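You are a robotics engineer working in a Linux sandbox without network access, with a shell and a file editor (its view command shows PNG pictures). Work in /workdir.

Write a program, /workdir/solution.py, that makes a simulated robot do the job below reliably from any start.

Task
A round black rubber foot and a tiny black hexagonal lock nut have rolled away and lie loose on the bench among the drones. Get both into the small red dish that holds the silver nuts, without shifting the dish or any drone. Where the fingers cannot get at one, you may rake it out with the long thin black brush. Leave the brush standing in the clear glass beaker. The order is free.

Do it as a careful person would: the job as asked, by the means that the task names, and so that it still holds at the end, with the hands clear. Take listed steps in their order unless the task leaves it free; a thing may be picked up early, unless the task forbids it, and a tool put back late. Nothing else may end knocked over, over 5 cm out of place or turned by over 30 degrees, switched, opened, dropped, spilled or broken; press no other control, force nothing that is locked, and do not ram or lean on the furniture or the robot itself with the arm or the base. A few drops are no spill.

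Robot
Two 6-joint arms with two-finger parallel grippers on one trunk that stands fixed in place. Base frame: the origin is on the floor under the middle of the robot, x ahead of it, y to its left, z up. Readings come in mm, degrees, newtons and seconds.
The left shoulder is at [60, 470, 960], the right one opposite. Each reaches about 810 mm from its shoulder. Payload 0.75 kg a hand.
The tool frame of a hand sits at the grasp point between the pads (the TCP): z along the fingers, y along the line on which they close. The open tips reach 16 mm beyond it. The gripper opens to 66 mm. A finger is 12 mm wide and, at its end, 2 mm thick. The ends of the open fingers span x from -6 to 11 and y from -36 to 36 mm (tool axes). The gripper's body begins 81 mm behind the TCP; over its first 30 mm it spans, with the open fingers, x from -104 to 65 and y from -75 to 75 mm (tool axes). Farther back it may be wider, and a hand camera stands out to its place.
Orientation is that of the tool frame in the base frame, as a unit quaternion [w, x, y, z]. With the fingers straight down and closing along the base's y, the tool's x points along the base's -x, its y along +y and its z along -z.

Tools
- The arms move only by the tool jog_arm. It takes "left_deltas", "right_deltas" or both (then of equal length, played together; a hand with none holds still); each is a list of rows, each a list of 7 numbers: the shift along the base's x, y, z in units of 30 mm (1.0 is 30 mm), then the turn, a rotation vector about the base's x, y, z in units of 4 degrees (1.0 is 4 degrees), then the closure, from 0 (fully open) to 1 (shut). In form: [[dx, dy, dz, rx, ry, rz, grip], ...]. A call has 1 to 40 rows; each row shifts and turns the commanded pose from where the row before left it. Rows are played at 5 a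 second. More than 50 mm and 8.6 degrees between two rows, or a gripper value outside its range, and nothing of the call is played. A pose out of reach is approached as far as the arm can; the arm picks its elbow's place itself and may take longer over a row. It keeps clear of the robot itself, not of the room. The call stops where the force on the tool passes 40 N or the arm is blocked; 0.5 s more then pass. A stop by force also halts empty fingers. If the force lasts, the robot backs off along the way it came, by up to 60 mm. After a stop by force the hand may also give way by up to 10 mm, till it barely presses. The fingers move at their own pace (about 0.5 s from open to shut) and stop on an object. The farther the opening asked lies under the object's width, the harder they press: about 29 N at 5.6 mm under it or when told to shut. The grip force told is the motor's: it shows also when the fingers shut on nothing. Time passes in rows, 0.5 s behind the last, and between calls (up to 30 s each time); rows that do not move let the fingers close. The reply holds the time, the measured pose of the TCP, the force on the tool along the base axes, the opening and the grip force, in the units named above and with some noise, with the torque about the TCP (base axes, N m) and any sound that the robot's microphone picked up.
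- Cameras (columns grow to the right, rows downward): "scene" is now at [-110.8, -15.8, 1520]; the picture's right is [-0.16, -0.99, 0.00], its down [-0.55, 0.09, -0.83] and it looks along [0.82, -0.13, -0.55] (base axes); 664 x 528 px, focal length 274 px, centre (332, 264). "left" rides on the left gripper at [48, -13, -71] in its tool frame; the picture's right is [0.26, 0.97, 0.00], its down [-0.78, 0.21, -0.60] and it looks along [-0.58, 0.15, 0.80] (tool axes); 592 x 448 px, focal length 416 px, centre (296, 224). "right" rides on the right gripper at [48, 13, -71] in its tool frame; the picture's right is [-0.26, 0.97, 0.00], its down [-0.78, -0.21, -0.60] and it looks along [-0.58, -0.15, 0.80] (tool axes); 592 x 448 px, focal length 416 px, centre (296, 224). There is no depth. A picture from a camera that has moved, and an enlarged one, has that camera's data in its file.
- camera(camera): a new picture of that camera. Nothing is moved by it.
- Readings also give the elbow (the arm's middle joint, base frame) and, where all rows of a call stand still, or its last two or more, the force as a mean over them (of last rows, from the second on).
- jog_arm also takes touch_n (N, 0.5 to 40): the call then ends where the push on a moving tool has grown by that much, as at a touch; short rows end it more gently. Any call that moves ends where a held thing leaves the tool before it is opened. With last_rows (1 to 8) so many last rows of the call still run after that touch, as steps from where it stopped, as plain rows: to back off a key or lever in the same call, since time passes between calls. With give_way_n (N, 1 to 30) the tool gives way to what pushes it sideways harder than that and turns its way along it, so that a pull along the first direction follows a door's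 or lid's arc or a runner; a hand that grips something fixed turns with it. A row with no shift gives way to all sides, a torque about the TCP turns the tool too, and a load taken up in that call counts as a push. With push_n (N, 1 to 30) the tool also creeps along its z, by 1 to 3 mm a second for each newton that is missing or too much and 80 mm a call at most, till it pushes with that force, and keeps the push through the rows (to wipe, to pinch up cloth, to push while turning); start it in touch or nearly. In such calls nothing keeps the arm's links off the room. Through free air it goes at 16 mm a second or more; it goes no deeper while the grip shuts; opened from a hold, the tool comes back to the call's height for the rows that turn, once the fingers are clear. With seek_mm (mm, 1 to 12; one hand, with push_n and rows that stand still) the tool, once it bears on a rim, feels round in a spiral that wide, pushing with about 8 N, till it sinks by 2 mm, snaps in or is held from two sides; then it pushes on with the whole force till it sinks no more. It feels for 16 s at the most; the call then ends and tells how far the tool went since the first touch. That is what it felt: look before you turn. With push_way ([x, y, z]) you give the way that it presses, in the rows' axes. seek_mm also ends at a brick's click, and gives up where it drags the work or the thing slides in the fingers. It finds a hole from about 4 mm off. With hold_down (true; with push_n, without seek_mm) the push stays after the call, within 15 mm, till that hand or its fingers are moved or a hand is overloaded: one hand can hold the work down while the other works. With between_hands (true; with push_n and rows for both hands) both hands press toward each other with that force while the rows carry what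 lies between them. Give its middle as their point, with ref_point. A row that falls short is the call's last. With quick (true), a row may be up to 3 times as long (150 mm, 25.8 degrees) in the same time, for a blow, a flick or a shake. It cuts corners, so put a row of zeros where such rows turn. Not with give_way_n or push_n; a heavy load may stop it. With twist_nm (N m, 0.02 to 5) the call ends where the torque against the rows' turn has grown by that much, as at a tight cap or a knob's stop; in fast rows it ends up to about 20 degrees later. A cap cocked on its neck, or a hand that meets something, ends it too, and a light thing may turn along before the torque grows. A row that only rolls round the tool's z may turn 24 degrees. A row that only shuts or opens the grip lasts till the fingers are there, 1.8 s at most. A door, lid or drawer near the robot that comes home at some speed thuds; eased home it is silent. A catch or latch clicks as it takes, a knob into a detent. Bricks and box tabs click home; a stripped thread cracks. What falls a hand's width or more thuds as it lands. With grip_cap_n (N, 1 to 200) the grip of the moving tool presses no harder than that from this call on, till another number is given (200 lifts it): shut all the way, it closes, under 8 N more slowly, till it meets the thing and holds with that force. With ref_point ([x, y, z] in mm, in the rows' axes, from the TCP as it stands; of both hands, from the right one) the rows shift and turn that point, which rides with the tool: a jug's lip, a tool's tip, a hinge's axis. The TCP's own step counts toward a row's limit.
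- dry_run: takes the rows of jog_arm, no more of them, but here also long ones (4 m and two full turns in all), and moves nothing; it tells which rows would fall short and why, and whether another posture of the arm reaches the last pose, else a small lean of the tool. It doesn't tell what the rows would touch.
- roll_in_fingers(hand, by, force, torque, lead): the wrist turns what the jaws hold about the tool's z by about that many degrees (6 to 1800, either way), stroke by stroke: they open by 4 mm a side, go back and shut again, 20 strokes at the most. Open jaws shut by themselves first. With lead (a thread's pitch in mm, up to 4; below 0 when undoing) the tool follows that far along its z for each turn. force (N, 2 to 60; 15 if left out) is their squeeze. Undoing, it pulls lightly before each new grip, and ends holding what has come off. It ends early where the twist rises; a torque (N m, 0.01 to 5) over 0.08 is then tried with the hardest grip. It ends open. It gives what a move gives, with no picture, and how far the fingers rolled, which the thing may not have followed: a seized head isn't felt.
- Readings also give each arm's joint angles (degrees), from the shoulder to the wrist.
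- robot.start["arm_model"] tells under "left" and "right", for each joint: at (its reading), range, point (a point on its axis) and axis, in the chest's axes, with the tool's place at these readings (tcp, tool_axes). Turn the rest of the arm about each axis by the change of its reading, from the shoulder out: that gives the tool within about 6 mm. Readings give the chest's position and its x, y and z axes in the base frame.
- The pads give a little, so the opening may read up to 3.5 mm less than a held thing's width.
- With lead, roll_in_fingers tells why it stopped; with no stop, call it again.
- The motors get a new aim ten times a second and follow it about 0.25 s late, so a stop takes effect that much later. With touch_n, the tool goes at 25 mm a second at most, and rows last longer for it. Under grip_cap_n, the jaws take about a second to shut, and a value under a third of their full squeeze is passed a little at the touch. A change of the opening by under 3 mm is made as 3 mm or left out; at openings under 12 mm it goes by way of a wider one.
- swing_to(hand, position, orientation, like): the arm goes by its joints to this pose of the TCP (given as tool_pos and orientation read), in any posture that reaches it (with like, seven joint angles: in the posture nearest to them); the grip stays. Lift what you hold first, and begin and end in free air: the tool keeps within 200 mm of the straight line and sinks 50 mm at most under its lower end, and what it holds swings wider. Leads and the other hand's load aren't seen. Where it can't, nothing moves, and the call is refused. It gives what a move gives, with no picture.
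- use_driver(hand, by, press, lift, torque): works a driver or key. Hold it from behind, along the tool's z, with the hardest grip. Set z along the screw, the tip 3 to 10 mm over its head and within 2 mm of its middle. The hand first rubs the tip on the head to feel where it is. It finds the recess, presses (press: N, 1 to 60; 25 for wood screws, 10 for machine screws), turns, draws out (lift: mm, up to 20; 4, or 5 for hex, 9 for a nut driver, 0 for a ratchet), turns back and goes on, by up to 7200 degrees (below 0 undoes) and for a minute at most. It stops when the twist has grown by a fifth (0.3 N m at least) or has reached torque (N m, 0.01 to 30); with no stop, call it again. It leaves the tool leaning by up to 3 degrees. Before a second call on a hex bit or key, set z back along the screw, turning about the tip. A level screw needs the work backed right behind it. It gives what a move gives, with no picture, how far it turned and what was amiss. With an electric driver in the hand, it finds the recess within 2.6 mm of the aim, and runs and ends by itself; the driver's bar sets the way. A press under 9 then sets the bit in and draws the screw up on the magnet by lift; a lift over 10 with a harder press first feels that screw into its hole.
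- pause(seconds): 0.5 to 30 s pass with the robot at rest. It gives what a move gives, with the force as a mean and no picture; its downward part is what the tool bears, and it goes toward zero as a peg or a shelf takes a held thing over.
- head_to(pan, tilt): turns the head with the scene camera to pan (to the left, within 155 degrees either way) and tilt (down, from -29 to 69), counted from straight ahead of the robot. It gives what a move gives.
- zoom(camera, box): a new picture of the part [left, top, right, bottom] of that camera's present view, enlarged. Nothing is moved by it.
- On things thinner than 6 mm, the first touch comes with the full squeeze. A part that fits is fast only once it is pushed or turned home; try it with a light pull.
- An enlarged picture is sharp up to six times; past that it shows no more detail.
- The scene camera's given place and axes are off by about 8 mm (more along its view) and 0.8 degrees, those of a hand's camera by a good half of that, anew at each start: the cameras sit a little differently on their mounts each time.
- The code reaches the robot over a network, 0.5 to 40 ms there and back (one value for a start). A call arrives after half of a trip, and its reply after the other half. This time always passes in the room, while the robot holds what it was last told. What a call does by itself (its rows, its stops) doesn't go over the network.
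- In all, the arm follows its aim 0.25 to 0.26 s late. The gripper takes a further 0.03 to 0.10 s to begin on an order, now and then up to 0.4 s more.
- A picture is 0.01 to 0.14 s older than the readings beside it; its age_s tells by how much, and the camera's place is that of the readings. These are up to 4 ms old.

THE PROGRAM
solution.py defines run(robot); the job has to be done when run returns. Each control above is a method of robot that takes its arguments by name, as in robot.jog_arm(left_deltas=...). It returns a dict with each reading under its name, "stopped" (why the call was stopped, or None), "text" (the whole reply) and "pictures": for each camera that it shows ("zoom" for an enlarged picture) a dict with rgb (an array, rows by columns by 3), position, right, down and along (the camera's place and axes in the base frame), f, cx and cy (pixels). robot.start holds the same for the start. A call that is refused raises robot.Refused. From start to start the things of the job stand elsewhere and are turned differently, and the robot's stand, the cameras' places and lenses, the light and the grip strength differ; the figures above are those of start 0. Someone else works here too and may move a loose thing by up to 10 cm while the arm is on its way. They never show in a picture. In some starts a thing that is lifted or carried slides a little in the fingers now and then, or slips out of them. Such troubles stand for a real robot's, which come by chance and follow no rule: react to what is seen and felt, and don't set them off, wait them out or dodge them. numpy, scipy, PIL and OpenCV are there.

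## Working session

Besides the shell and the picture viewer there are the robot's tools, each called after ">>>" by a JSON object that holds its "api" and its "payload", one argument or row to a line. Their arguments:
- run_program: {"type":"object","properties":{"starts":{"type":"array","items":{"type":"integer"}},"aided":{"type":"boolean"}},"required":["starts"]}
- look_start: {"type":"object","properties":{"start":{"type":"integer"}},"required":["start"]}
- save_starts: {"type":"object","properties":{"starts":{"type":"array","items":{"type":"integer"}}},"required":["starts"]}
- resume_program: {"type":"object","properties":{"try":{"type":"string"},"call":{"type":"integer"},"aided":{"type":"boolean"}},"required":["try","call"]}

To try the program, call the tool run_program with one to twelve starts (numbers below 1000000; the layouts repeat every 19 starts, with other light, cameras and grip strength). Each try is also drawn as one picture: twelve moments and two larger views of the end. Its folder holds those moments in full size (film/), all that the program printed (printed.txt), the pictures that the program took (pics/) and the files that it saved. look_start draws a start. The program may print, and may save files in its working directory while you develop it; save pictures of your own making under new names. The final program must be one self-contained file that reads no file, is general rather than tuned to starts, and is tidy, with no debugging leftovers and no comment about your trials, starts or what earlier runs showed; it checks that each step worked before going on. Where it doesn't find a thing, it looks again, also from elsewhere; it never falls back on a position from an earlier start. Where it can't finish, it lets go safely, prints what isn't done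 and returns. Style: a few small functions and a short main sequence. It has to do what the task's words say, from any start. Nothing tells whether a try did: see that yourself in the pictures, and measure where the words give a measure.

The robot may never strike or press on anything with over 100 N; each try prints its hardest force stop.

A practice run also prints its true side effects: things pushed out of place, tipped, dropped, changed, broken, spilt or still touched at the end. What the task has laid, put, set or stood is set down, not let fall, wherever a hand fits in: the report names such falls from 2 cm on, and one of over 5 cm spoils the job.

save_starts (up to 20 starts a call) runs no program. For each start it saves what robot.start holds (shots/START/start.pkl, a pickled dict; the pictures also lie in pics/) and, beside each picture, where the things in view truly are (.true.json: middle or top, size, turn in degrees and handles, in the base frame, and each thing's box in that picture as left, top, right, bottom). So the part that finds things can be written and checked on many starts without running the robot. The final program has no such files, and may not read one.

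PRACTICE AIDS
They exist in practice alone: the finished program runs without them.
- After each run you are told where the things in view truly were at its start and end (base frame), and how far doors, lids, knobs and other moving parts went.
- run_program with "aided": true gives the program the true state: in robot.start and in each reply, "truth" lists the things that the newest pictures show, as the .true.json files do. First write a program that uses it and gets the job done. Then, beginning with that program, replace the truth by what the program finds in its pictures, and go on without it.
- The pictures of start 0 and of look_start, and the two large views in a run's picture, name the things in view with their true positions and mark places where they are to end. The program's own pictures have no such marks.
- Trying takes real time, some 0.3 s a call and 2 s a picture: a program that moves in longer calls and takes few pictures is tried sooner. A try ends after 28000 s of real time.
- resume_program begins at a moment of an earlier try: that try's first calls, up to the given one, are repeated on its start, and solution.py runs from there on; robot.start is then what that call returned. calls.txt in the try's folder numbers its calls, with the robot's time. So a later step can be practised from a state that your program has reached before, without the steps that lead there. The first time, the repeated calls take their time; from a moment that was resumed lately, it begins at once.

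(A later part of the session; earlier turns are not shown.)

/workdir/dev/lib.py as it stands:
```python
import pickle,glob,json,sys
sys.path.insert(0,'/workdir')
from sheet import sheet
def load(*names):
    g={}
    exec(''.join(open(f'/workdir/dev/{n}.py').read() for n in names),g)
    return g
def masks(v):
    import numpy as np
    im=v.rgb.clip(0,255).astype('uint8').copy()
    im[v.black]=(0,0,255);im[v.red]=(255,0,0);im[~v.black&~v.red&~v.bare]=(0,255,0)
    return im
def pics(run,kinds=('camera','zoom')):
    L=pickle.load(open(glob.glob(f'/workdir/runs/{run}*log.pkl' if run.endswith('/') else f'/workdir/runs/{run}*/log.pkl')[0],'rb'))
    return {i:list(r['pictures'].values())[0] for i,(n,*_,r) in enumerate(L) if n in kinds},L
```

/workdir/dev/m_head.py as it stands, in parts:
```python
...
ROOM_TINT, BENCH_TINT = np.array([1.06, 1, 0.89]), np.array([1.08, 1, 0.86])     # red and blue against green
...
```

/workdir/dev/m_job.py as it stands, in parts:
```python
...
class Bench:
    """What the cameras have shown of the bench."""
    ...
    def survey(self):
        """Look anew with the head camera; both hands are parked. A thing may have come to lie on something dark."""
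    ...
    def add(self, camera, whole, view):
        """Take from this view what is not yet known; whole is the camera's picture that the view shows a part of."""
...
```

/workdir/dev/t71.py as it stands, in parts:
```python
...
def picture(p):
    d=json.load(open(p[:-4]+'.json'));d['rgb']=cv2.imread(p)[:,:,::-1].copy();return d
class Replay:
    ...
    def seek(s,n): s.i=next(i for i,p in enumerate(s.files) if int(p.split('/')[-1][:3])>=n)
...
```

```bash
cd /workdir/dev; cat > t106.py <<'E'
from t71 import *
np.set_printoptions(precision=2)
print(picture('/workdir/runs/056_start135/pics/000_scene.png')['rgb'].reshape(-1,3).mean(0))
rows=[]
seen=set()
for d in sorted(glob.glob('/workdir/shots/*'))+sorted(glob.glob('/workdir/runs/*')):
    n=d.split('/')[-1].split('start')[-1]
    if n in seen: continue
    try: ims={cam:picture(f'{d}/pics/000_{cam}.png')['rgb'] for cam in ('scene','left','right')}
    except Exception: continue
    seen.add(n)
    for cam,rgb in ims.items():
        first=rgb[::4,::4].reshape(-1,3)+14.0
        f=first[(first.max(1)>55)&(first.max(1)<260)]
        cast=np.median(f/f[:,1:2],axis=0)/ROOM_TINT
        g=rgb[...,1].astype(np.float32)
        hi=np.percentile(g,85);clip=(rgb.min(2)>248).mean()
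        d1=abs(g-cv2.GaussianBlur(g,(0,0),1.5))
        noise=np.median(d1[g>0.7*hi])/hi*100
        sharp=np.percentile(abs(cv2.Laplacian(cv2.GaussianBlur(g,(0,0),.7),cv2.CV_32F)),99.5)/np.percentile(abs(cv2.Laplacian(cv2.GaussianBlur(g,(0,0),2),cv2.CV_32F)),99.5)
        rows.append((n,cam,cast.max()/cast.min(),hi,clip,noise,sharp,np.percentile(g,3)/hi))
print(len(seen))
for k,name in enumerate(('cast','level','clip','noise','sharp','blacklevel'),2):
    for cams in (('scene',),('left','right')):
        s=sorted([r for r in rows if r[1] in cams],key=lambda r:r[k])
        print(name,cams[0],'med %.2f'%s[len(s)//2][k],' '.join(f'{r[0]}{r[1][0]}:{r[k]:.2f}' for r in s[:5]),'|',' '.join(f'{r[0]}{r[1][0]}:{r[k]:.2f}' for r in s[-6:]))
E
python t106.py
```

```text
[175.41  64.35  31.4 ]
250
cast scene med 1.09 2083s:1.01 2091s:1.01 57s:1.01 2031s:1.01 132s:1.02 | 2057s:1.25 1038s:1.25 1019s:1.27 73s:1.28 36s:1.33 135s:3.62
cast left med 1.06 77r:1.00 114l:1.00 71r:1.01 129l:1.01 35l:1.01 | 80l:1.21 8l:1.22 2049r:1.22 2053l:1.24 92l:1.24 102r:1.27
level scene med 143.00 2076s:85.00 70s:87.00 13s:91.00 2095s:91.00 43s:94.00 | 2034s:198.00 2022s:204.00 87s:209.00 116s:212.00 2075s:235.00 46s:253.00
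level left med 160.00 43r:106.00 100r:107.00 13r:112.00 2096r:112.00 2095r:113.00 | 77r:210.00 2r:213.00 125r:215.00 2034r:218.00 2036l:219.00 2053r:219.00
clip scene med 0.00 2013s:0.00 2036s:0.00 2051s:0.00 2076s:0.00 29s:0.00 | 59s:0.03 2034s:0.03 87s:0.03 116s:0.04 2075s:0.08 46s:0.09
clip left med 0.00 10l:0.00 11l:0.00 13l:0.00 13r:0.00 14l:0.00 | 2035r:0.03 2073r:0.03 53r:0.04 108r:0.04 1r:0.05 2034r:0.05
noise scene med 1.08 46s:0.45 2073s:0.58 1015s:0.58 77s:0.58 11s:0.60 | 62s:1.87 100s:1.90 2000s:2.04 2047s:2.05 101s:2.13 89s:2.33
noise left med 0.64 2036l:0.27 22r:0.32 2046l:0.33 2055l:0.35 18r:0.35 | 2003r:1.33 2095l:1.35 2046r:1.36 43r:1.42 83r:1.47 114r:1.53
sharp scene med 5.29 2052s:4.00 69s:4.08 88s:4.09 2078s:4.13 9s:4.13 | 41s:6.75 40s:6.76 2096s:6.78 2057s:6.84 2007s:6.95 66s:6.97
sharp left med 4.90 2032r:2.85 107l:2.89 55r:2.96 86r:2.98 2065r:2.99 | 106l:7.58 42r:7.63 21l:7.63 2006l:7.66 112l:7.68 71l:7.71
blacklevel scene med 0.07 16s:0.02 0s:0.02 2071s:0.02 102s:0.03 114s:0.03 | 2s:0.11 2036s:0.11 122s:0.11 2075s:0.11 2014s:0.12 77s:0.12
blacklevel left med 0.05 2046r:0.02 13r:0.02 43r:0.02 2050r:0.02 2068r:0.02 | 2l:0.11 1l:0.12 87l:0.12 11l:0.12 2016l:0.12 59l:0.14
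```

>>> {"api": "run_program", "payload": {
  "starts": [2076,2075,2095,2047,2032,2053,2034,2096,2000,2046]
}}

```text
start 2076: the program ran to its end; ended at 206 s after 157 calls; force stops 0; side effects: none; picture: runs/062_start2076/film.png
truly, at the start (base frame, mm): rubber foot middle [383.0, -51.0, 911.0], turned -35.0 degrees; nut dish middle [494.0, 27.0, 911.0], turned -55.0 degrees; lock nut middle [410.0, -213.0, 904.0], turned -70.0 degrees; flux brush middle [397.0, 152.0, 906.0], turned -90.0 degrees; lab beaker middle [604.0, 274.0, 947.0], turned 91.0 degrees; propeller nut middle [441.0, -175.0, 938.0], turned -90.0 degrees; long-range drone motor middle [441.0, -175.0, 920.0], turned to 0.0 degrees (shut 0.0, open 360.0); screw-on propeller middle [373.0, -425.0, 1000.0], turned -90.0 degrees; cargo drone motor middle [379.0, -436.0, 987.0], turned to -0.0 degrees (shut 0.0, open 360.0); long-range drone middle [534.0, -305.0, 945.0], turned -94.0 degrees; cargo drone tracking ball middle [411.0, -509.0, 1109.0], turned 178.0 degrees; long-range drone motor middle [411.0, -418.0, 920.0], turned to 0.0 degrees (shut 0.0, open 360.0); propeller middle [581.0, -141.0, 904.0], turned 157.0 degrees
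truly, at the end (base frame, mm): rubber foot middle [481.0, 36.0, 913.0], turned -59.0 degrees; nut dish middle [494.0, 27.0, 911.0], turned -55.0 degrees; lock nut middle [507.0, 12.0, 906.0], turned -22.0 degrees; flux brush middle [608.0, 251.0, 971.0], turned 96.0 degrees; lab beaker middle [604.0, 274.0, 947.0], turned 91.0 degrees; cargo drone tracking ball middle [411.0, -509.0, 1109.0], turned 178.0 degrees; cargo drone tracking ball middle [411.0, -493.0, 1076.0], turned 178.0 degrees; screw-on propeller middle [373.0, -425.0, 1000.0], turned -90.0 degrees; cargo drone motor middle [379.0, -436.0, 987.0], turned to -0.0 degrees (shut 0.0, open 360.0); propeller nut middle [411.0, -418.0, 938.0], turned -90.0 degrees; long-range drone motor middle [411.0, -418.0, 920.0], turned to 0.0 degrees (shut 0.0, open 360.0); cargo drone middle [489.0, -578.0, 1000.0], turned 178.0 degrees; screw-on propeller middle [360.0, -720.0, 1000.0], turned -90.0 degrees; cargo drone motor middle [370.0, -713.0, 987.0], turned to -0.0 degrees (shut 0.0, open 360.0); screw-on propeller middle [585.0, -432.0, 1000.0], turned -90.0 degrees; cargo drone motor middle [591.0, -443.0, 987.0], turned to -0.0 degrees (shut 0.0, open 360.0)
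truly, parts that move: long-range drone motor turns from 0 (shut) to 360 (open) degrees: 0 at the start, 0 to 0 on the way, 0 at the end; cargo drone motor turns from 0 (shut) to 360 (open) degrees: -0 at the start, -0 to -0 on the way, -0 at the end; long-range drone motor turns from 0 (shut) to 360 (open) degrees: 0 at the start, 0 to 0 on the way, 0 at the end; cargo drone motor turns from 0 (shut) to 360 (open) degrees: -0 at the start, -0 to -0 on the way, -0 at the end; long-range drone motor turns from 0 (shut) to 360 (open) degrees: 0 at the start, 0 to 0 on the way, 0 at the end; cargo drone motor turns from 0 (shut) to 360 (open) degrees: -0 at the start, -0 to -0 on the way, -0 at the end; cargo drone motor turns from 0 (shut) to 360 (open) degrees: -0 at the start, -0 to -0 on the way, -0 at the end; long-range drone motor turns from 0 (shut) to 360 (open) degrees: 0 at the start, 0 to 0 on the way, 0 at the end
All done.

start 2075: the program ran to its end; ended at 192 s after 157 calls; force stops 0; side effects: none; picture: runs/062_start2075/film.png
truly, at the start (base frame, mm): rubber foot middle [360.0, -198.0, 911.0], turned -88.0 degrees; nut dish middle [449.0, -89.0, 911.0], turned -87.0 degrees; lock nut middle [360.0, -313.0, 904.0], turned -70.0 degrees; flux brush middle [347.0, 52.0, 906.0], turned -90.0 degrees; lab beaker middle [544.0, 247.0, 947.0], turned 72.0 degrees; propeller nut middle [391.0, -275.0, 938.0], turned -90.0 degrees; long-range drone motor middle [391.0, -275.0, 920.0], turned to 0.0 degrees (shut 0.0, open 360.0); spare nut middle [430.0, -88.0, 906.0], turned -63.0 degrees; spare nut middle [438.0, -111.0, 906.0], turned -80.0 degrees; spare nut middle [431.0, -62.0, 906.0], turned -68.0 degrees; spare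 nut middle [464.0, -112.0, 906.0], turned -51.0 degrees; spare nut middle [466.0, -89.0, 906.0], turned -38.0 degrees; spare nut middle [463.0, -66.0, 906.0], turned -71.0 degrees; calibration key middle [605.0, 563.0, 945.0], slid to -0.0 (shut 0.0, open 2.0); propeller middle [532.0, -241.0, 904.0], turned 157.0 degrees; pitch stick middle [653.0, 571.0, 969.0], turned to 0.0 degrees (shut 0.0, open 24.0)
truly, at the end (base frame, mm): rubber foot middle [447.0, -80.0, 913.0], turned -132.0 degrees; nut dish middle [449.0, -89.0, 911.0], turned -87.0 degrees; lock nut middle [448.0, -113.0, 906.0], turned 155.0 degrees; flux brush middle [564.0, 233.0, 972.0], turned 152.0 degrees; lab beaker middle [544.0, 247.0, 947.0], turned 72.0 degrees; cargo drone tracking ball middle [362.0, -609.0, 1109.0], turned 178.0 degrees; cargo drone tracking ball middle [361.0, -593.0, 1076.0], turned 178.0 degrees; screw-on propeller middle [323.0, -525.0, 1000.0], turned -90.0 degrees; cargo drone motor middle [329.0, -536.0, 987.0], turned to -0.0 degrees (shut 0.0, open 360.0); propeller nut middle [362.0, -518.0, 938.0], turned -90.0 degrees; long-range drone motor middle [362.0, -518.0, 920.0], turned to 0.0 degrees (shut 0.0, open 360.0); propeller nut middle [391.0, -275.0, 938.0], turned -90.0 degrees; long-range drone motor middle [391.0, -275.0, 920.0], turned to 0.0 degrees (shut 0.0, open 360.0); screw-on propeller middle [535.0, -532.0, 1000.0], turned -90.0 degrees; long-range drone middle [485.0, -405.0, 945.0], turned -94.0 degrees; cargo drone motor middle [541.0, -543.0, 987.0], turned to -0.0 degrees (shut 0.0, open 360.0)
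truly, parts that move: long-range drone motor turns from 0 (shut) to 360 (open) degrees: 0 at the start, 0 to 0 on the way, 0 at the end; calibration key slides from 0 (shut) to 2 (open) mm: -0 at the start, -0 to -0 on the way, -0 at the end; pitch stick turns from 0 (shut) to 24 (open) degrees: 0 at the start, 0 to 0 on the way, 0 at the end; cargo drone motor turns from 0 (shut) to 360 (open) degrees: -0 at the start, -0 to -0 on the way, -0 at the end; long-range drone motor turns from 0 (shut) to 360 (open) degrees: 0 at the start, 0 to 0 on the way, 0 at the end; long-range drone motor turns from 0 (shut) to 360 (open) degrees: 0 at the start, 0 to 0 on the way, 0 at the end; cargo drone motor turns from 0 (shut) to 360 (open) degrees: -0 at the start, -0 to -0 on the way, -0 at the end; long-range drone motor turns from 0 (shut) to 360 (open) degrees: 0 at the start, 0 to 0 on the way, 0 at the end
All done.

start 2095: the program ran to its end; ended at 201 s after 160 calls; force stops 0; side effects: none; picture: runs/062_start2095/film.png
truly, at the start (base frame, mm): rubber foot middle [383.0, -51.0, 911.0], turned -35.0 degrees; nut dish middle [494.0, 27.0, 911.0], turned -55.0 degrees; lock nut middle [410.0, -213.0, 904.0], turned -70.0 degrees; flux brush middle [397.0, 152.0, 906.0], turned -90.0 degrees; lab beaker middle [604.0, 274.0, 947.0], turned 91.0 degrees; propeller nut middle [441.0, -175.0, 938.0], turned -90.0 degrees; long-range drone motor middle [441.0, -175.0, 920.0], turned to 0.0 degrees (shut 0.0, open 360.0); spare nut middle [464.0, 41.0, 906.0], turned -36.0 degrees; spare nut middle [478.0, 18.0, 906.0], turned -31.0 degrees; spare nut middle [494.0, 54.0, 906.0], turned -39.0 degrees; spare nut middle [496.0, 3.0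, 906.0], turned -48.0 degrees; spare nut middle [508.0, 36.0, 906.0], turned -6.0 degrees; screw-on propeller middle [373.0, -425.0, 1000.0], turned -90.0 degrees; cargo drone motor middle [379.0, -436.0, 987.0], turned to -0.0 degrees (shut 0.0, open 360.0); spare nut middle [519.0, 15.0, 906.0], turned -19.0 degrees; long-range drone middle [535.0, -305.0, 945.0], turned -94.0 degrees
truly, at the end (base frame, mm): rubber foot middle [484.0, 37.0, 913.0], turned -22.0 degrees; nut dish middle [494.0, 27.0, 911.0], turned -55.0 degrees; lock nut middle [510.0, 26.0, 906.0], turned 64.0 degrees; flux brush middle [613.0, 253.0, 971.0], turned 118.0 degrees; lab beaker middle [604.0, 274.0, 947.0], turned 91.0 degrees; cargo drone tracking ball middle [412.0, -509.0, 1109.0], turned 178.0 degrees; cargo drone tracking ball middle [411.0, -493.0, 1076.0], turned 178.0 degrees; screw-on propeller middle [373.0, -425.0, 1000.0], turned -90.0 degrees; cargo drone motor middle [379.0, -436.0, 987.0], turned to -0.0 degrees (shut 0.0, open 360.0); propeller nut middle [412.0, -418.0, 938.0], turned -90.0 degrees; long-range drone motor middle [412.0, -418.0, 920.0], turned to 0.0 degrees (shut 0.0, open 360.0); cargo drone middle [489.0, -578.0, 1000.0], turned 178.0 degrees; screw-on propeller middle [360.0, -720.0, 1000.0], turned -90.0 degrees; cargo drone motor middle [370.0, -713.0, 987.0], turned to -0.0 degrees (shut 0.0, open 360.0); screw-on propeller middle [585.0, -432.0, 1000.0], turned -90.0 degrees; cargo drone motor middle [591.0, -443.0, 987.0], turned to -0.0 degrees (shut 0.0, open 360.0)
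truly, parts that move: long-range drone motor turns from 0 (shut) to 360 (open) degrees: 0 at the start, 0 to 0 on the way, 0 at the end; cargo drone motor turns from 0 (shut) to 360 (open) degrees: -0 at the start, -0 to -0 on the way, -0 at the end; cargo drone motor turns from 0 (shut) to 360 (open) degrees: -0 at the start, -0 to -0 on the way, -0 at the end; cargo drone motor turns from 0 (shut) to 360 (open) degrees: -0 at the start, -0 to -0 on the way, -0 at the end; long-range drone motor turns from 0 (shut) to 360 (open) degrees: 0 at the start, 0 to 0 on the way, 0 at the end; long-range drone motor turns from 0 (shut) to 360 (open) degrees: 0 at the start, 0 to 0 on the way, 0 at the end; cargo drone motor turns from 0 (shut) to 360 (open) degrees: -0 at the start, -0 to -0 on the way, -0 at the end; long-range drone motor turns from 0 (shut) to 360 (open) degrees: 0 at the start, 0 to 0 on the way, 0 at the end
All done.

start 2047: the program ran to its end; ended at 184 s after 148 calls; force stops 0; side effects: none; picture: runs/062_start2047/film.png
truly, at the start (base frame, mm): rubber foot middle [375.0, -159.0, 911.0], turned -148.0 degrees; nut dish middle [462.0, -17.0, 911.0], turned 26.0 degrees; lock nut middle [360.0, -313.0, 904.0], turned -70.0 degrees; flux brush middle [347.0, 52.0, 906.0], turned -90.0 degrees; lab beaker middle [419.0, 290.0, 947.0], turned 156.0 degrees; propeller nut middle [391.0, -275.0, 938.0], turned -90.0 degrees; long-range drone motor middle [391.0, -275.0, 920.0], turned to 0.0 degrees (shut 0.0, open 360.0); spare nut middle [444.0, -45.0, 906.0], turned 46.0 degrees; spare nut middle [455.0, -2.0, 906.0], turned 75.0 degrees; spare nut middle [469.0, -35.0, 906.0], turned 50.0 degrees; spare nut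 middle [478.0, 6.0, 906.0], turned 62.0 degrees; spare nut middle [486.0, -19.0, 906.0], turned 33.0 degrees; propeller middle [531.0, -241.0, 904.0], turned 157.0 degrees; long-range drone middle [484.0, -405.0, 945.0], turned -94.0 degrees; propeller nut middle [590.0, -286.0, 938.0], turned -90.0 degrees; screw-on propeller middle [323.0, -525.0, 1000.0], turned -90.0 degrees
truly, at the end (base frame, mm): rubber foot middle [453.0, -26.0, 913.0], turned -155.0 degrees; nut dish middle [462.0, -17.0, 911.0], turned 26.0 degrees; lock nut middle [474.0, -6.0, 906.0], turned -20.0 degrees; flux brush middle [427.0, 269.0, 971.0], turned 121.0 degrees; lab beaker middle [419.0, 290.0, 947.0], turned 156.0 degrees; cargo drone tracking ball middle [361.0, -609.0, 1109.0], turned 178.0 degrees; cargo drone tracking ball middle [361.0, -593.0, 1076.0], turned 178.0 degrees; screw-on propeller middle [323.0, -525.0, 1000.0], turned -90.0 degrees; cargo drone motor middle [329.0, -536.0, 987.0], turned to -0.0 degrees (shut 0.0, open 360.0); propeller nut middle [361.0, -518.0, 938.0], turned -90.0 degrees; long-range drone motor middle [361.0, -518.0, 920.0], turned to 0.0 degrees (shut 0.0, open 360.0); propeller nut middle [391.0, -275.0, 938.0], turned -90.0 degrees; long-range drone motor middle [391.0, -275.0, 920.0], turned to 0.0 degrees (shut 0.0, open 360.0); long-range drone middle [484.0, -405.0, 945.0], turned -94.0 degrees; screw-on propeller middle [535.0, -532.0, 1000.0], turned -90.0 degrees; cargo drone motor middle [541.0, -543.0, 987.0], turned to -0.0 degrees (shut 0.0, open 360.0)
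truly, parts that move: long-range drone motor turns from 0 (shut) to 360 (open) degrees: 0 at the start, 0 to 0 on the way, 0 at the end; cargo drone motor turns from 0 (shut) to 360 (open) degrees: -0 at the start, -0 to -0 on the way, -0 at the end; long-range drone motor turns from 0 (shut) to 360 (open) degrees: 0 at the start, 0 to 0 on the way, 0 at the end; long-range drone motor turns from 0 (shut) to 360 (open) degrees: 0 at the start, 0 to 0 on the way, 0 at the end; cargo drone motor turns from 0 (shut) to 360 (open) degrees: -0 at the start, -0 to -0 on the way, -0 at the end; cargo drone motor turns from 0 (shut) to 360 (open) degrees: -0 at the start, -0 to -0 on the way, -0 at the end; long-range drone motor turns from 0 (shut) to 360 (open) degrees: 0 at the start, 0 to 0 on the way, 0 at the end; long-range drone motor turns from 0 (shut) to 360 (open) degrees: 0 at the start, 0 to 0 on the way, 0 at the end
All done.

start 2032: the program ran to its end; ended at 189 s after 157 calls; force stops 0; side effects: none; picture: runs/062_start2032/film.png
truly, at the start (base frame, mm): rubber foot middle [363.0, -22.0, 911.0], turned 38.0 degrees; nut dish middle [390.0, 81.0, 911.0], turned -89.0 degrees; flux brush middle [297.0, 202.0, 906.0], turned -90.0 degrees; lab beaker middle [418.0, 295.0, 947.0], turned -112.0 degrees; cargo drone tracking ball middle [312.0, -459.0, 1109.0], turned 178.0 degrees; cargo drone tracking ball middle [311.0, -443.0, 1076.0], turned 178.0 degrees; screw-on propeller middle [273.0, -375.0, 1000.0], turned -90.0 degrees; cargo drone motor middle [279.0, -386.0, 987.0], turned to -0.0 degrees (shut 0.0, open 360.0); cargo drone middle [389.0, -528.0, 1000.0], turned 178.0 degrees; propeller nut middle [312.0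, -368.0, 938.0], turned -90.0 degrees; screw-on propeller middle [260.0, -670.0, 1000.0], turned -90.0 degrees; screw-on propeller middle [485.0, -382.0, 1000.0], turned -90.0 degrees; long-range drone motor middle [312.0, -368.0, 920.0], turned to 0.0 degrees (shut 0.0, open 360.0); cargo drone motor middle [270.0, -663.0, 987.0], turned to -0.0 degrees (shut 0.0, open 360.0); cargo drone motor middle [491.0, -393.0, 987.0], turned to -0.0 degrees (shut 0.0, open 360.0); cargo drone tracking ball middle [517.0, -486.0, 1000.0], turned 178.0 degrees
truly, at the end (base frame, mm): rubber foot middle [391.0, 95.0, 913.0], turned 65.0 degrees; nut dish middle [390.0, 81.0, 911.0], turned -89.0 degrees; lock nut middle [396.0, 73.0, 906.0], turned -124.0 degrees; flux brush middle [434.0, 277.0, 971.0], turned 143.0 degrees; lab beaker middle [418.0, 295.0, 947.0], turned -112.0 degrees; cargo drone tracking ball middle [312.0, -459.0, 1109.0], turned 178.0 degrees; cargo drone tracking ball middle [311.0, -443.0, 1076.0], turned 178.0 degrees; screw-on propeller middle [273.0, -375.0, 1000.0], turned -90.0 degrees; cargo drone motor middle [279.0, -386.0, 987.0], turned to -0.0 degrees (shut 0.0, open 360.0); cargo drone middle [389.0, -528.0, 1000.0], turned 178.0 degrees; long-range drone motor middle [312.0, -368.0, 920.0], turned to 0.0 degrees (shut 0.0, open 360.0); screw-on propeller middle [260.0, -670.0, 1000.0], turned -90.0 degrees; screw-on propeller middle [485.0, -382.0, 1000.0], turned -90.0 degrees; cargo drone motor middle [270.0, -663.0, 987.0], turned to -0.0 degrees (shut 0.0, open 360.0); cargo drone motor middle [491.0, -393.0, 987.0], turned to -0.0 degrees (shut 0.0, open 360.0); cargo drone tracking ball middle [517.0, -486.0, 1000.0], turned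 178.0 degrees
truly, parts that move: cargo drone motor turns from 0 (shut) to 360 (open) degrees: -0 at the start, -0 to -0 on the way, -0 at the end; long-range drone motor turns from 0 (shut) to 360 (open) degrees: 0 at the start, 0 to 0 on the way, 0 at the end; cargo drone motor turns from 0 (shut) to 360 (open) degrees: -0 at the start, -0 to -0 on the way, -0 at the end; cargo drone motor turns from 0 (shut) to 360 (open) degrees: -0 at the start, -0 to -0 on the way, -0 at the end; long-range drone motor turns from 0 (shut) to 360 (open) degrees: 0 at the start, 0 to 0 on the way, 0 at the end; long-range drone motor turns from 0 (shut) to 360 (open) degrees: 0 at the start, 0 to 0 on the way, 0 at the end; long-range drone motor turns from 0 (shut) to 360 (open) degrees: 0 at the start, 0 to 0 on the way, 0 at the end; cargo drone motor turns from 0 (shut) to 360 (open) degrees: -0 at the start, -0 to -0 on the way, -0 at the end
All done.

start 2053: the program ran to its end; ended at 215 s after 174 calls; force stops 0; side effects: none; picture: runs/062_start2053/film.png
truly, at the start (base frame, mm): rubber foot middle [453.0, -201.0, 911.0], turned 180.0 degrees; nut dish middle [494.0, -38.0, 911.0], turned -73.0 degrees; flux brush middle [397.0, 52.0, 906.0], turned -90.0 degrees; lab beaker middle [624.0, 220.0, 947.0], turned 159.0 degrees; propeller nut middle [441.0, -275.0, 938.0], turned -90.0 degrees; long-range drone motor middle [441.0, -275.0, 920.0], turned to 0.0 degrees (shut 0.0, open 360.0); spare nut middle [476.0, -42.0, 906.0], turned -50.0 degrees; spare nut middle [488.0, -62.0, 906.0], turned -67.0 degrees; spare nut middle [470.0, -16.0, 906.0], turned -54.0 degrees; spare nut middle [514.0, -57.0, 906.0], turned -38.0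 degrees; spare nut middle [510.0, -34.0, 906.0], turned -24.0 degrees; spare nut middle [502.0, -12.0, 906.0], turned -58.0 degrees; calibration key middle [655.0, 563.0, 945.0], slid to -0.0 (shut 0.0, open 2.0)
truly, at the end (base frame, mm): rubber foot middle [488.0, -22.0, 913.0], turned -175.0 degrees; nut dish middle [494.0, -38.0, 911.0], turned -73.0 degrees; lock nut middle [501.0, -41.0, 906.0], turned -103.0 degrees; flux brush middle [622.0, 200.0, 977.0], turned 122.0 degrees; lab beaker middle [624.0, 220.0, 947.0], turned 159.0 degrees; cargo drone tracking ball middle [411.0, -609.0, 1109.0], turned 178.0 degrees; cargo drone tracking ball middle [411.0, -593.0, 1076.0], turned 178.0 degrees; screw-on propeller middle [373.0, -525.0, 1000.0], turned -90.0 degrees; cargo drone motor middle [379.0, -536.0, 987.0], turned to -0.0 degrees (shut 0.0, open 360.0); propeller nut middle [411.0, -518.0, 938.0], turned -90.0 degrees; long-range drone motor middle [411.0, -518.0, 920.0], turned to 0.0 degrees (shut 0.0, open 360.0); propeller nut middle [441.0, -275.0, 938.0], turned -90.0 degrees; long-range drone motor middle [441.0, -275.0, 920.0], turned to 0.0 degrees (shut 0.0, open 360.0); long-range drone middle [534.0, -405.0, 945.0], turned -94.0 degrees; screw-on propeller middle [585.0, -532.0, 1000.0], turned -90.0 degrees; cargo drone middle [489.0, -678.0, 1000.0], turned 178.0 degrees
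truly, parts that move: long-range drone motor turns from 0 (shut) to 360 (open) degrees: 0 at the start, 0 to 0 on the way, 0 at the end; calibration key slides from 0 (shut) to 2 (open) mm: -0 at the start, -0 to -0 on the way, -0 at the end; cargo drone motor turns from 0 (shut) to 360 (open) degrees: -0 at the start, -0 to -0 on the way, -0 at the end; long-range drone motor turns from 0 (shut) to 360 (open) degrees: 0 at the start, 0 to 0 on the way, 0 at the end; long-range drone motor turns from 0 (shut) to 360 (open) degrees: 0 at the start, 0 to 0 on the way, 0 at the end; cargo drone motor turns from 0 (shut) to 360 (open) degrees: -0 at the start, -0 to -0 on the way, -0 at the end; cargo drone motor turns from 0 (shut) to 360 (open) degrees: -0 at the start, -0 to -0 on the way, -0 at the end; long-range drone motor turns from 0 (shut) to 360 (open) degrees: 0 at the start, 0 to 0 on the way, 0 at the end
Trouble: the brush is no longer before the fingers
All done.

start 2034: the program ran to its end; ended at 190 s after 153 calls; force stops 0; side effects: none; picture: runs/062_start2034/film.png
truly, at the start (base frame, mm): rubber foot middle [453.0, -201.0, 911.0], turned 180.0 degrees; nut dish middle [494.0, -38.0, 911.0], turned -73.0 degrees; flux brush middle [397.0, 52.0, 906.0], turned -90.0 degrees; lab beaker middle [624.0, 220.0, 947.0], turned 159.0 degrees; propeller nut middle [441.0, -275.0, 938.0], turned -90.0 degrees; spare nut middle [476.0, -42.0, 906.0], turned -50.0 degrees; long-range drone motor middle [441.0, -275.0, 920.0], turned to 0.0 degrees (shut 0.0, open 360.0); spare nut middle [470.0, -16.0, 906.0], turned -54.0 degrees; spare nut middle [488.0, -62.0, 906.0], turned -67.0 degrees; spare nut middle [514.0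, -57.0, 906.0], turned -38.0 degrees; spare nut middle [502.0, -12.0, 906.0], turned -58.0 degrees; spare nut middle [510.0, -34.0, 906.0], turned -24.0 degrees; calibration key middle [655.0, 563.0, 945.0], slid to -0.0 (shut 0.0, open 2.0)
truly, at the end (base frame, mm): rubber foot middle [487.0, -23.0, 913.0], turned 176.0 degrees; nut dish middle [494.0, -38.0, 911.0], turned -73.0 degrees; lock nut middle [496.0, -45.0, 906.0], turned -63.0 degrees; flux brush middle [626.0, 200.0, 976.0], turned 122.0 degrees; lab beaker middle [624.0, 221.0, 947.0], turned 159.0 degrees; cargo drone tracking ball middle [412.0, -609.0, 1109.0], turned 178.0 degrees; cargo drone tracking ball middle [411.0, -593.0, 1076.0], turned 178.0 degrees; screw-on propeller middle [373.0, -525.0, 1000.0], turned -90.0 degrees; cargo drone motor middle [379.0, -536.0, 987.0], turned to -0.0 degrees (shut 0.0, open 360.0); propeller nut middle [412.0, -518.0, 938.0], turned -90.0 degrees; long-range drone motor middle [412.0, -518.0, 920.0], turned to 0.0 degrees (shut 0.0, open 360.0); propeller nut middle [441.0, -275.0, 938.0], turned -90.0 degrees; long-range drone motor middle [441.0, -275.0, 920.0], turned to 0.0 degrees (shut 0.0, open 360.0); long-range drone middle [535.0, -405.0, 945.0], turned -94.0 degrees; screw-on propeller middle [585.0, -532.0, 1000.0], turned -90.0 degrees; cargo drone middle [489.0, -678.0, 1000.0], turned 178.0 degrees
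truly, parts that move: long-range drone motor turns from 0 (shut) to 360 (open) degrees: 0 at the start, 0 to 0 on the way, 0 at the end; calibration key slides from 0 (shut) to 2 (open) mm: -0 at the start, -0 to -0 on the way, -0 at the end; cargo drone motor turns from 0 (shut) to 360 (open) degrees: -0 at the start, -0 to -0 on the way, -0 at the end; long-range drone motor turns from 0 (shut) to 360 (open) degrees: 0 at the start, 0 to 0 on the way, 0 at the end; long-range drone motor turns from 0 (shut) to 360 (open) degrees: 0 at the start, 0 to 0 on the way, 0 at the end; cargo drone motor turns from 0 (shut) to 360 (open) degrees: -0 at the start, -0 to -0 on the way, -0 at the end; cargo drone motor turns from 0 (shut) to 360 (open) degrees: -0 at the start, -0 to -0 on the way, -0 at the end; long-range drone motor turns from 0 (shut) to 360 (open) degrees: 0 at the start, 0 to 0 on the way, 0 at the end
Trouble: the lock nut is no longer before the fingers
All done.

start 2096: the program ran to its end; ended at 193 s after 153 calls; force stops 0; side effects: none; picture: runs/062_start2096/film.png
truly, at the start (base frame, mm): rubber foot middle [481.0, -56.0, 911.0], turned 44.0 degrees; nut dish middle [436.0, 61.0, 911.0], turned 11.0 degrees; lock nut middle [360.0, -263.0, 904.0], turned -70.0 degrees; flux brush middle [347.0, 102.0, 906.0], turned -90.0 degrees; lab beaker middle [517.0, 209.0, 947.0], turned 94.0 degrees; cargo drone tracking ball middle [362.0, -559.0, 1109.0], turned 178.0 degrees; cargo drone tracking ball middle [361.0, -543.0, 1076.0], turned 178.0 degrees; screw-on propeller middle [323.0, -475.0, 1000.0], turned -90.0 degrees; cargo drone motor middle [329.0, -486.0, 987.0], turned to -0.0 degrees (shut 0.0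, open 360.0); propeller nut middle [362.0, -468.0, 938.0], turned -90.0 degrees; long-range drone motor middle [362.0, -468.0, 920.0], turned to 0.0 degrees (shut 0.0, open 360.0); cargo drone middle [439.0, -628.0, 1000.0], turned 178.0 degrees; screw-on propeller middle [535.0, -482.0, 1000.0], turned -90.0 degrees; cargo drone motor middle [541.0, -493.0, 987.0], turned to -0.0 degrees (shut 0.0, open 360.0); spare nut middle [411.0, 72.0, 906.0], turned 26.0 degrees; spare nut middle [411.0, 39.0, 906.0], turned 30.0 degrees
truly, at the end (base frame, mm): rubber foot middle [428.0, 53.0, 913.0], turned 57.0 degrees; nut dish middle [436.0, 61.0, 911.0], turned 11.0 degrees; lock nut middle [454.0, 69.0, 906.0], turned 44.0 degrees; flux brush middle [520.0, 188.0, 975.0], turned 117.0 degrees; lab beaker middle [517.0, 209.0, 947.0], turned 94.0 degrees; cargo drone tracking ball middle [362.0, -559.0, 1109.0], turned 178.0 degrees; cargo drone tracking ball middle [361.0, -543.0, 1076.0], turned 178.0 degrees; screw-on propeller middle [323.0, -475.0, 1000.0], turned -90.0 degrees; cargo drone motor middle [329.0, -486.0, 987.0], turned to -0.0 degrees (shut 0.0, open 360.0); propeller nut middle [362.0, -468.0, 938.0], turned -90.0 degrees; long-range drone motor middle [362.0, -468.0, 920.0], turned to 0.0 degrees (shut 0.0, open 360.0); cargo drone middle [439.0, -628.0, 1000.0], turned 178.0 degrees; screw-on propeller middle [535.0, -482.0, 1000.0], turned -90.0 degrees; cargo drone motor middle [541.0, -493.0, 987.0], turned to -0.0 degrees (shut 0.0, open 360.0); propeller nut middle [391.0, -225.0, 938.0], turned -90.0 degrees; long-range drone middle [485.0, -355.0, 945.0], turned -94.0 degrees
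truly, parts that move: cargo drone motor turns from 0 (shut) to 360 (open) degrees: -0 at the start, -0 to -0 on the way, -0 at the end; long-range drone motor turns from 0 (shut) to 360 (open) degrees: 0 at the start, 0 to 0 on the way, 0 at the end; cargo drone motor turns from 0 (shut) to 360 (open) degrees: -0 at the start, -0 to -0 on the way, -0 at the end; long-range drone motor turns from 0 (shut) to 360 (open) degrees: 0 at the start, 0 to 0 on the way, 0 at the end; long-range drone motor turns from 0 (shut) to 360 (open) degrees: 0 at the start, 0 to 0 on the way, 0 at the end; cargo drone motor turns from 0 (shut) to 360 (open) degrees: -0 at the start, -0 to -0 on the way, -0 at the end; long-range drone motor turns from 0 (shut) to 360 (open) degrees: 0 at the start, 0 to 0 on the way, 0 at the end; long-range drone motor turns from 0 (shut) to 360 (open) degrees: 0 at the start, 0 to 0 on the way, 0 at the end
All done.

start 2000: the program ran to its end; ended at 205 s after 157 calls; force stops 0; side effects: none; picture: runs/062_start2000/film.png
truly, at the start (base frame, mm): rubber foot middle [383.0, -51.0, 911.0], turned -35.0 degrees; nut dish middle [494.0, 27.0, 911.0], turned -55.0 degrees; flux brush middle [397.0, 152.0, 906.0], turned -90.0 degrees; lab beaker middle [604.0, 274.0, 947.0], turned 91.0 degrees; cargo drone tracking ball middle [412.0, -509.0, 1109.0], turned 178.0 degrees; cargo drone tracking ball middle [411.0, -493.0, 1076.0], turned 178.0 degrees; screw-on propeller middle [373.0, -425.0, 1000.0], turned -90.0 degrees; cargo drone motor middle [379.0, -436.0, 987.0], turned to -0.0 degrees (shut 0.0, open 360.0); long-range drone motor middle [412.0, -418.0, 920.0], turned to 0.0 degrees (shut 0.0, open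 360.0); cargo drone middle [489.0, -578.0, 1000.0], turned 178.0 degrees; screw-on propeller middle [360.0, -720.0, 1000.0], turned -90.0 degrees; cargo drone motor middle [370.0, -713.0, 987.0], turned to -0.0 degrees (shut 0.0, open 360.0); screw-on propeller middle [585.0, -432.0, 1000.0], turned -90.0 degrees; cargo drone motor middle [591.0, -443.0, 987.0], turned to -0.0 degrees (shut 0.0, open 360.0); spare nut middle [464.0, 41.0, 906.0], turned -36.0 degrees; cargo drone tracking ball middle [617.0, -536.0, 1000.0], turned 178.0 degrees
truly, at the end (base frame, mm): rubber foot middle [483.0, 38.0, 913.0], turned -43.0 degrees; nut dish middle [494.0, 27.0, 911.0], turned -55.0 degrees; lock nut middle [512.0, 23.0, 906.0], turned 12.0 degrees; flux brush middle [611.0, 258.0, 976.0], turned 127.0 degrees; lab beaker middle [604.0, 274.0, 947.0], turned 91.0 degrees; cargo drone tracking ball middle [412.0, -509.0, 1109.0], turned 178.0 degrees; cargo drone tracking ball middle [411.0, -493.0, 1076.0], turned 178.0 degrees; screw-on propeller middle [373.0, -425.0, 1000.0], turned -90.0 degrees; cargo drone motor middle [379.0, -436.0, 987.0], turned to -0.0 degrees (shut 0.0, open 360.0); propeller nut middle [412.0, -418.0, 938.0], turned -90.0 degrees; long-range drone motor middle [412.0, -418.0, 920.0], turned to 0.0 degrees (shut 0.0, open 360.0); cargo drone middle [489.0, -578.0, 1000.0], turned 178.0 degrees; screw-on propeller middle [360.0, -720.0, 1000.0], turned -90.0 degrees; cargo drone motor middle [370.0, -713.0, 987.0], turned to -0.0 degrees (shut 0.0, open 360.0); screw-on propeller middle [585.0, -432.0, 1000.0], turned -90.0 degrees; cargo drone motor middle [591.0, -443.0, 987.0], turned to -0.0 degrees (shut 0.0, open 360.0)
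truly, parts that move: cargo drone motor turns from 0 (shut) to 360 (open) degrees: -0 at the start, -0 to -0 on the way, -0 at the end; long-range drone motor turns from 0 (shut) to 360 (open) degrees: 0 at the start, 0 to 0 on the way, 0 at the end; cargo drone motor turns from 0 (shut) to 360 (open) degrees: -0 at the start, -0 to -0 on the way, -0 at the end; cargo drone motor turns from 0 (shut) to 360 (open) degrees: -0 at the start, -0 to -0 on the way, -0 at the end; long-range drone motor turns from 0 (shut) to 360 (open) degrees: 0 at the start, 0 to 0 on the way, 0 at the end; cargo drone motor turns from 0 (shut) to 360 (open) degrees: -0 at the start, -0 to -0 on the way, -0 at the end; long-range drone motor turns from 0 (shut) to 360 (open) degrees: 0 at the start, 0 to 0 on the way, 0 at the end; long-range drone motor turns from 0 (shut) to 360 (open) degrees: 0 at the start, 0 to 0 on the way, 0 at the end
All done.

start 2046: the program ran to its end; ended at 200 s after 154 calls; force stops 0; side effects: none; picture: runs/062_start2046/film.png
truly, at the start (base frame, mm): rubber foot middle [326.0, -104.0, 911.0], turned 49.0 degrees; nut dish middle [460.0, 38.0, 911.0], turned -8.0 degrees; flux brush middle [347.0, 152.0, 906.0], turned -90.0 degrees; lab beaker middle [512.0, 404.0, 947.0], turned -37.0 degrees; cargo drone tracking ball middle [362.0, -509.0, 1109.0], turned 178.0 degrees; cargo drone tracking ball middle [361.0, -493.0, 1076.0], turned 178.0 degrees; screw-on propeller middle [323.0, -425.0, 1000.0], turned -90.0 degrees; cargo drone motor middle [329.0, -436.0, 987.0], turned to -0.0 degrees (shut 0.0, open 360.0); propeller nut middle [362.0, -418.0, 938.0], turned -90.0 degrees; cargo drone middle [439.0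, -578.0, 1000.0], turned 178.0 degrees; long-range drone motor middle [362.0, -418.0, 920.0], turned to 0.0 degrees (shut 0.0, open 360.0); screw-on propeller middle [535.0, -432.0, 1000.0], turned -90.0 degrees; screw-on propeller middle [310.0, -720.0, 1000.0], turned -90.0 degrees; cargo drone motor middle [541.0, -443.0, 987.0], turned to -0.0 degrees (shut 0.0, open 360.0); cargo drone tracking ball middle [567.0, -536.0, 1000.0], turned 178.0 degrees; spare nut middle [440.0, 56.0, 906.0], turned 8.0 degrees
truly, at the end (base frame, mm): rubber foot middle [446.0, 36.0, 913.0], turned 13.0 degrees; nut dish middle [460.0, 38.0, 911.0], turned -8.0 degrees; lock nut middle [473.0, 51.0, 906.0], turned -119.0 degrees; flux brush middle [528.0, 384.0, 971.0], turned 135.0 degrees; lab beaker middle [512.0, 404.0, 947.0], turned -37.0 degrees; cargo drone tracking ball middle [362.0, -509.0, 1109.0], turned 178.0 degrees; cargo drone tracking ball middle [361.0, -493.0, 1076.0], turned 178.0 degrees; screw-on propeller middle [323.0, -425.0, 1000.0], turned -90.0 degrees; cargo drone motor middle [329.0, -436.0, 987.0], turned to -0.0 degrees (shut 0.0, open 360.0); propeller nut middle [362.0, -418.0, 938.0], turned -90.0 degrees; long-range drone motor middle [362.0, -418.0, 920.0], turned to 0.0 degrees (shut 0.0, open 360.0); cargo drone middle [439.0, -578.0, 1000.0], turned 178.0 degrees; screw-on propeller middle [535.0, -432.0, 1000.0], turned -90.0 degrees; screw-on propeller middle [310.0, -720.0, 1000.0], turned -90.0 degrees; cargo drone motor middle [541.0, -443.0, 987.0], turned to -0.0 degrees (shut 0.0, open 360.0); cargo drone motor middle [320.0, -713.0, 987.0], turned to -0.0 degrees (shut 0.0, open 360.0)
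truly, parts that move: cargo drone motor turns from 0 (shut) to 360 (open) degrees: -0 at the start, -0 to -0 on the way, -0 at the end; long-range drone motor turns from 0 (shut) to 360 (open) degrees: 0 at the start, 0 to 0 on the way, 0 at the end; cargo drone motor turns from 0 (shut) to 360 (open) degrees: -0 at the start, -0 to -0 on the way, -0 at the end; cargo drone motor turns from 0 (shut) to 360 (open) degrees: -0 at the start, -0 to -0 on the way, -0 at the end; long-range drone motor turns from 0 (shut) to 360 (open) degrees: 0 at the start, 0 to 0 on the way, 0 at the end; long-range drone motor turns from 0 (shut) to 360 (open) degrees: 0 at the start, 0 to 0 on the way, 0 at the end; long-range drone motor turns from 0 (shut) to 360 (open) degrees: 0 at the start, 0 to 0 on the way, 0 at the end; cargo drone motor turns from 0 (shut) to 360 (open) degrees: -0 at the start, -0 to -0 on the way, -0 at the end
All done.
```

```bash
cd /workdir; mkdir -p dev/bak62; cp dev/m_head.py dev/m_see.py dev/m_arm.py dev/m_job.py solution.py dev/bak62/; cat dev/fin.py; python dev/fin.py runs/062_start*; cd dev; cat > t107.py <<'E'
from t71 import *
import sys
for run in sys.argv[1:]:
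    r=Replay(run);b=Bench(r)
    print(run,{t.name:[s.place[:2].round().tolist() for s in v] for t,v in b.sights.items()})
    for n in [int(p.split('/')[-1][:3]) for p in r.files if p.endswith('scene.png')][2:]:
        r.seek(n);b.survey();print('  ',n,{t.name:[s.place[:2].round().tolist() for s in v] for t,v in b.sights.items()})
E
python t107.py 062_start2053 062_start2034
```

```text
import sys,glob,cv2,numpy as np,json
sys.path.insert(0,'/workdir')
from sheet import sheet
# last survey's dish close-up and beaker part, for each run folder given
ims=[];lab=[]
for d in sys.argv[1:]:
    z=sorted(glob.glob(d+'/pics/*_zoom.png'))[-4:]
    pan=np.hstack([cv2.imread(p)[:,:,::-1] for p in z[:3]])
    ims.append(np.hstack([cv2.resize(pan[:,330:1330],None,fx=0.6,fy=0.6,interpolation=cv2.INTER_AREA),cv2.resize(cv2.imread(z[3])[:,:,::-1],None,fx=0.6,fy=0.6,interpolation=cv2.INTER_AREA)]));lab.append(d.split('start')[1])
sheet(ims,2,'/tmp/a.png',lab)
062_start2053 {'lock nut': [[405.0, -311.0]], 'rubber foot': [[450.0, -200.0]], 'brush': [[385.0, 104.0]]}
   68 {'lock nut': [], 'rubber foot': [[450.0, -200.0]], 'brush': [[385.0, 104.0]]}
   118 {'lock nut': [], 'rubber foot': [], 'brush': [[385.0, 104.0]]}
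   132 {'lock nut': [], 'rubber foot': [], 'brush': [[373.0, 51.0]]}
   197 {'lock nut': [], 'rubber foot': [], 'brush': []}
062_start2034 {'lock nut': [[416.0, -307.0]], 'rubber foot': [[461.0, -195.0]], 'brush': [[397.0, 112.0]]}
   22 {'lock nut': [[378.0, -221.0]], 'rubber foot': [[462.0, -195.0]], 'brush': [[397.0, 112.0]]}
   73 {'lock nut': [], 'rubber foot': [[461.0, -195.0]], 'brush': [[397.0, 112.0]]}
   122 {'lock nut': [], 'rubber foot': [], 'brush': [[397.0, 112.0]]}
   175 {'lock nut': [], 'rubber foot': [], 'brush': []}
```

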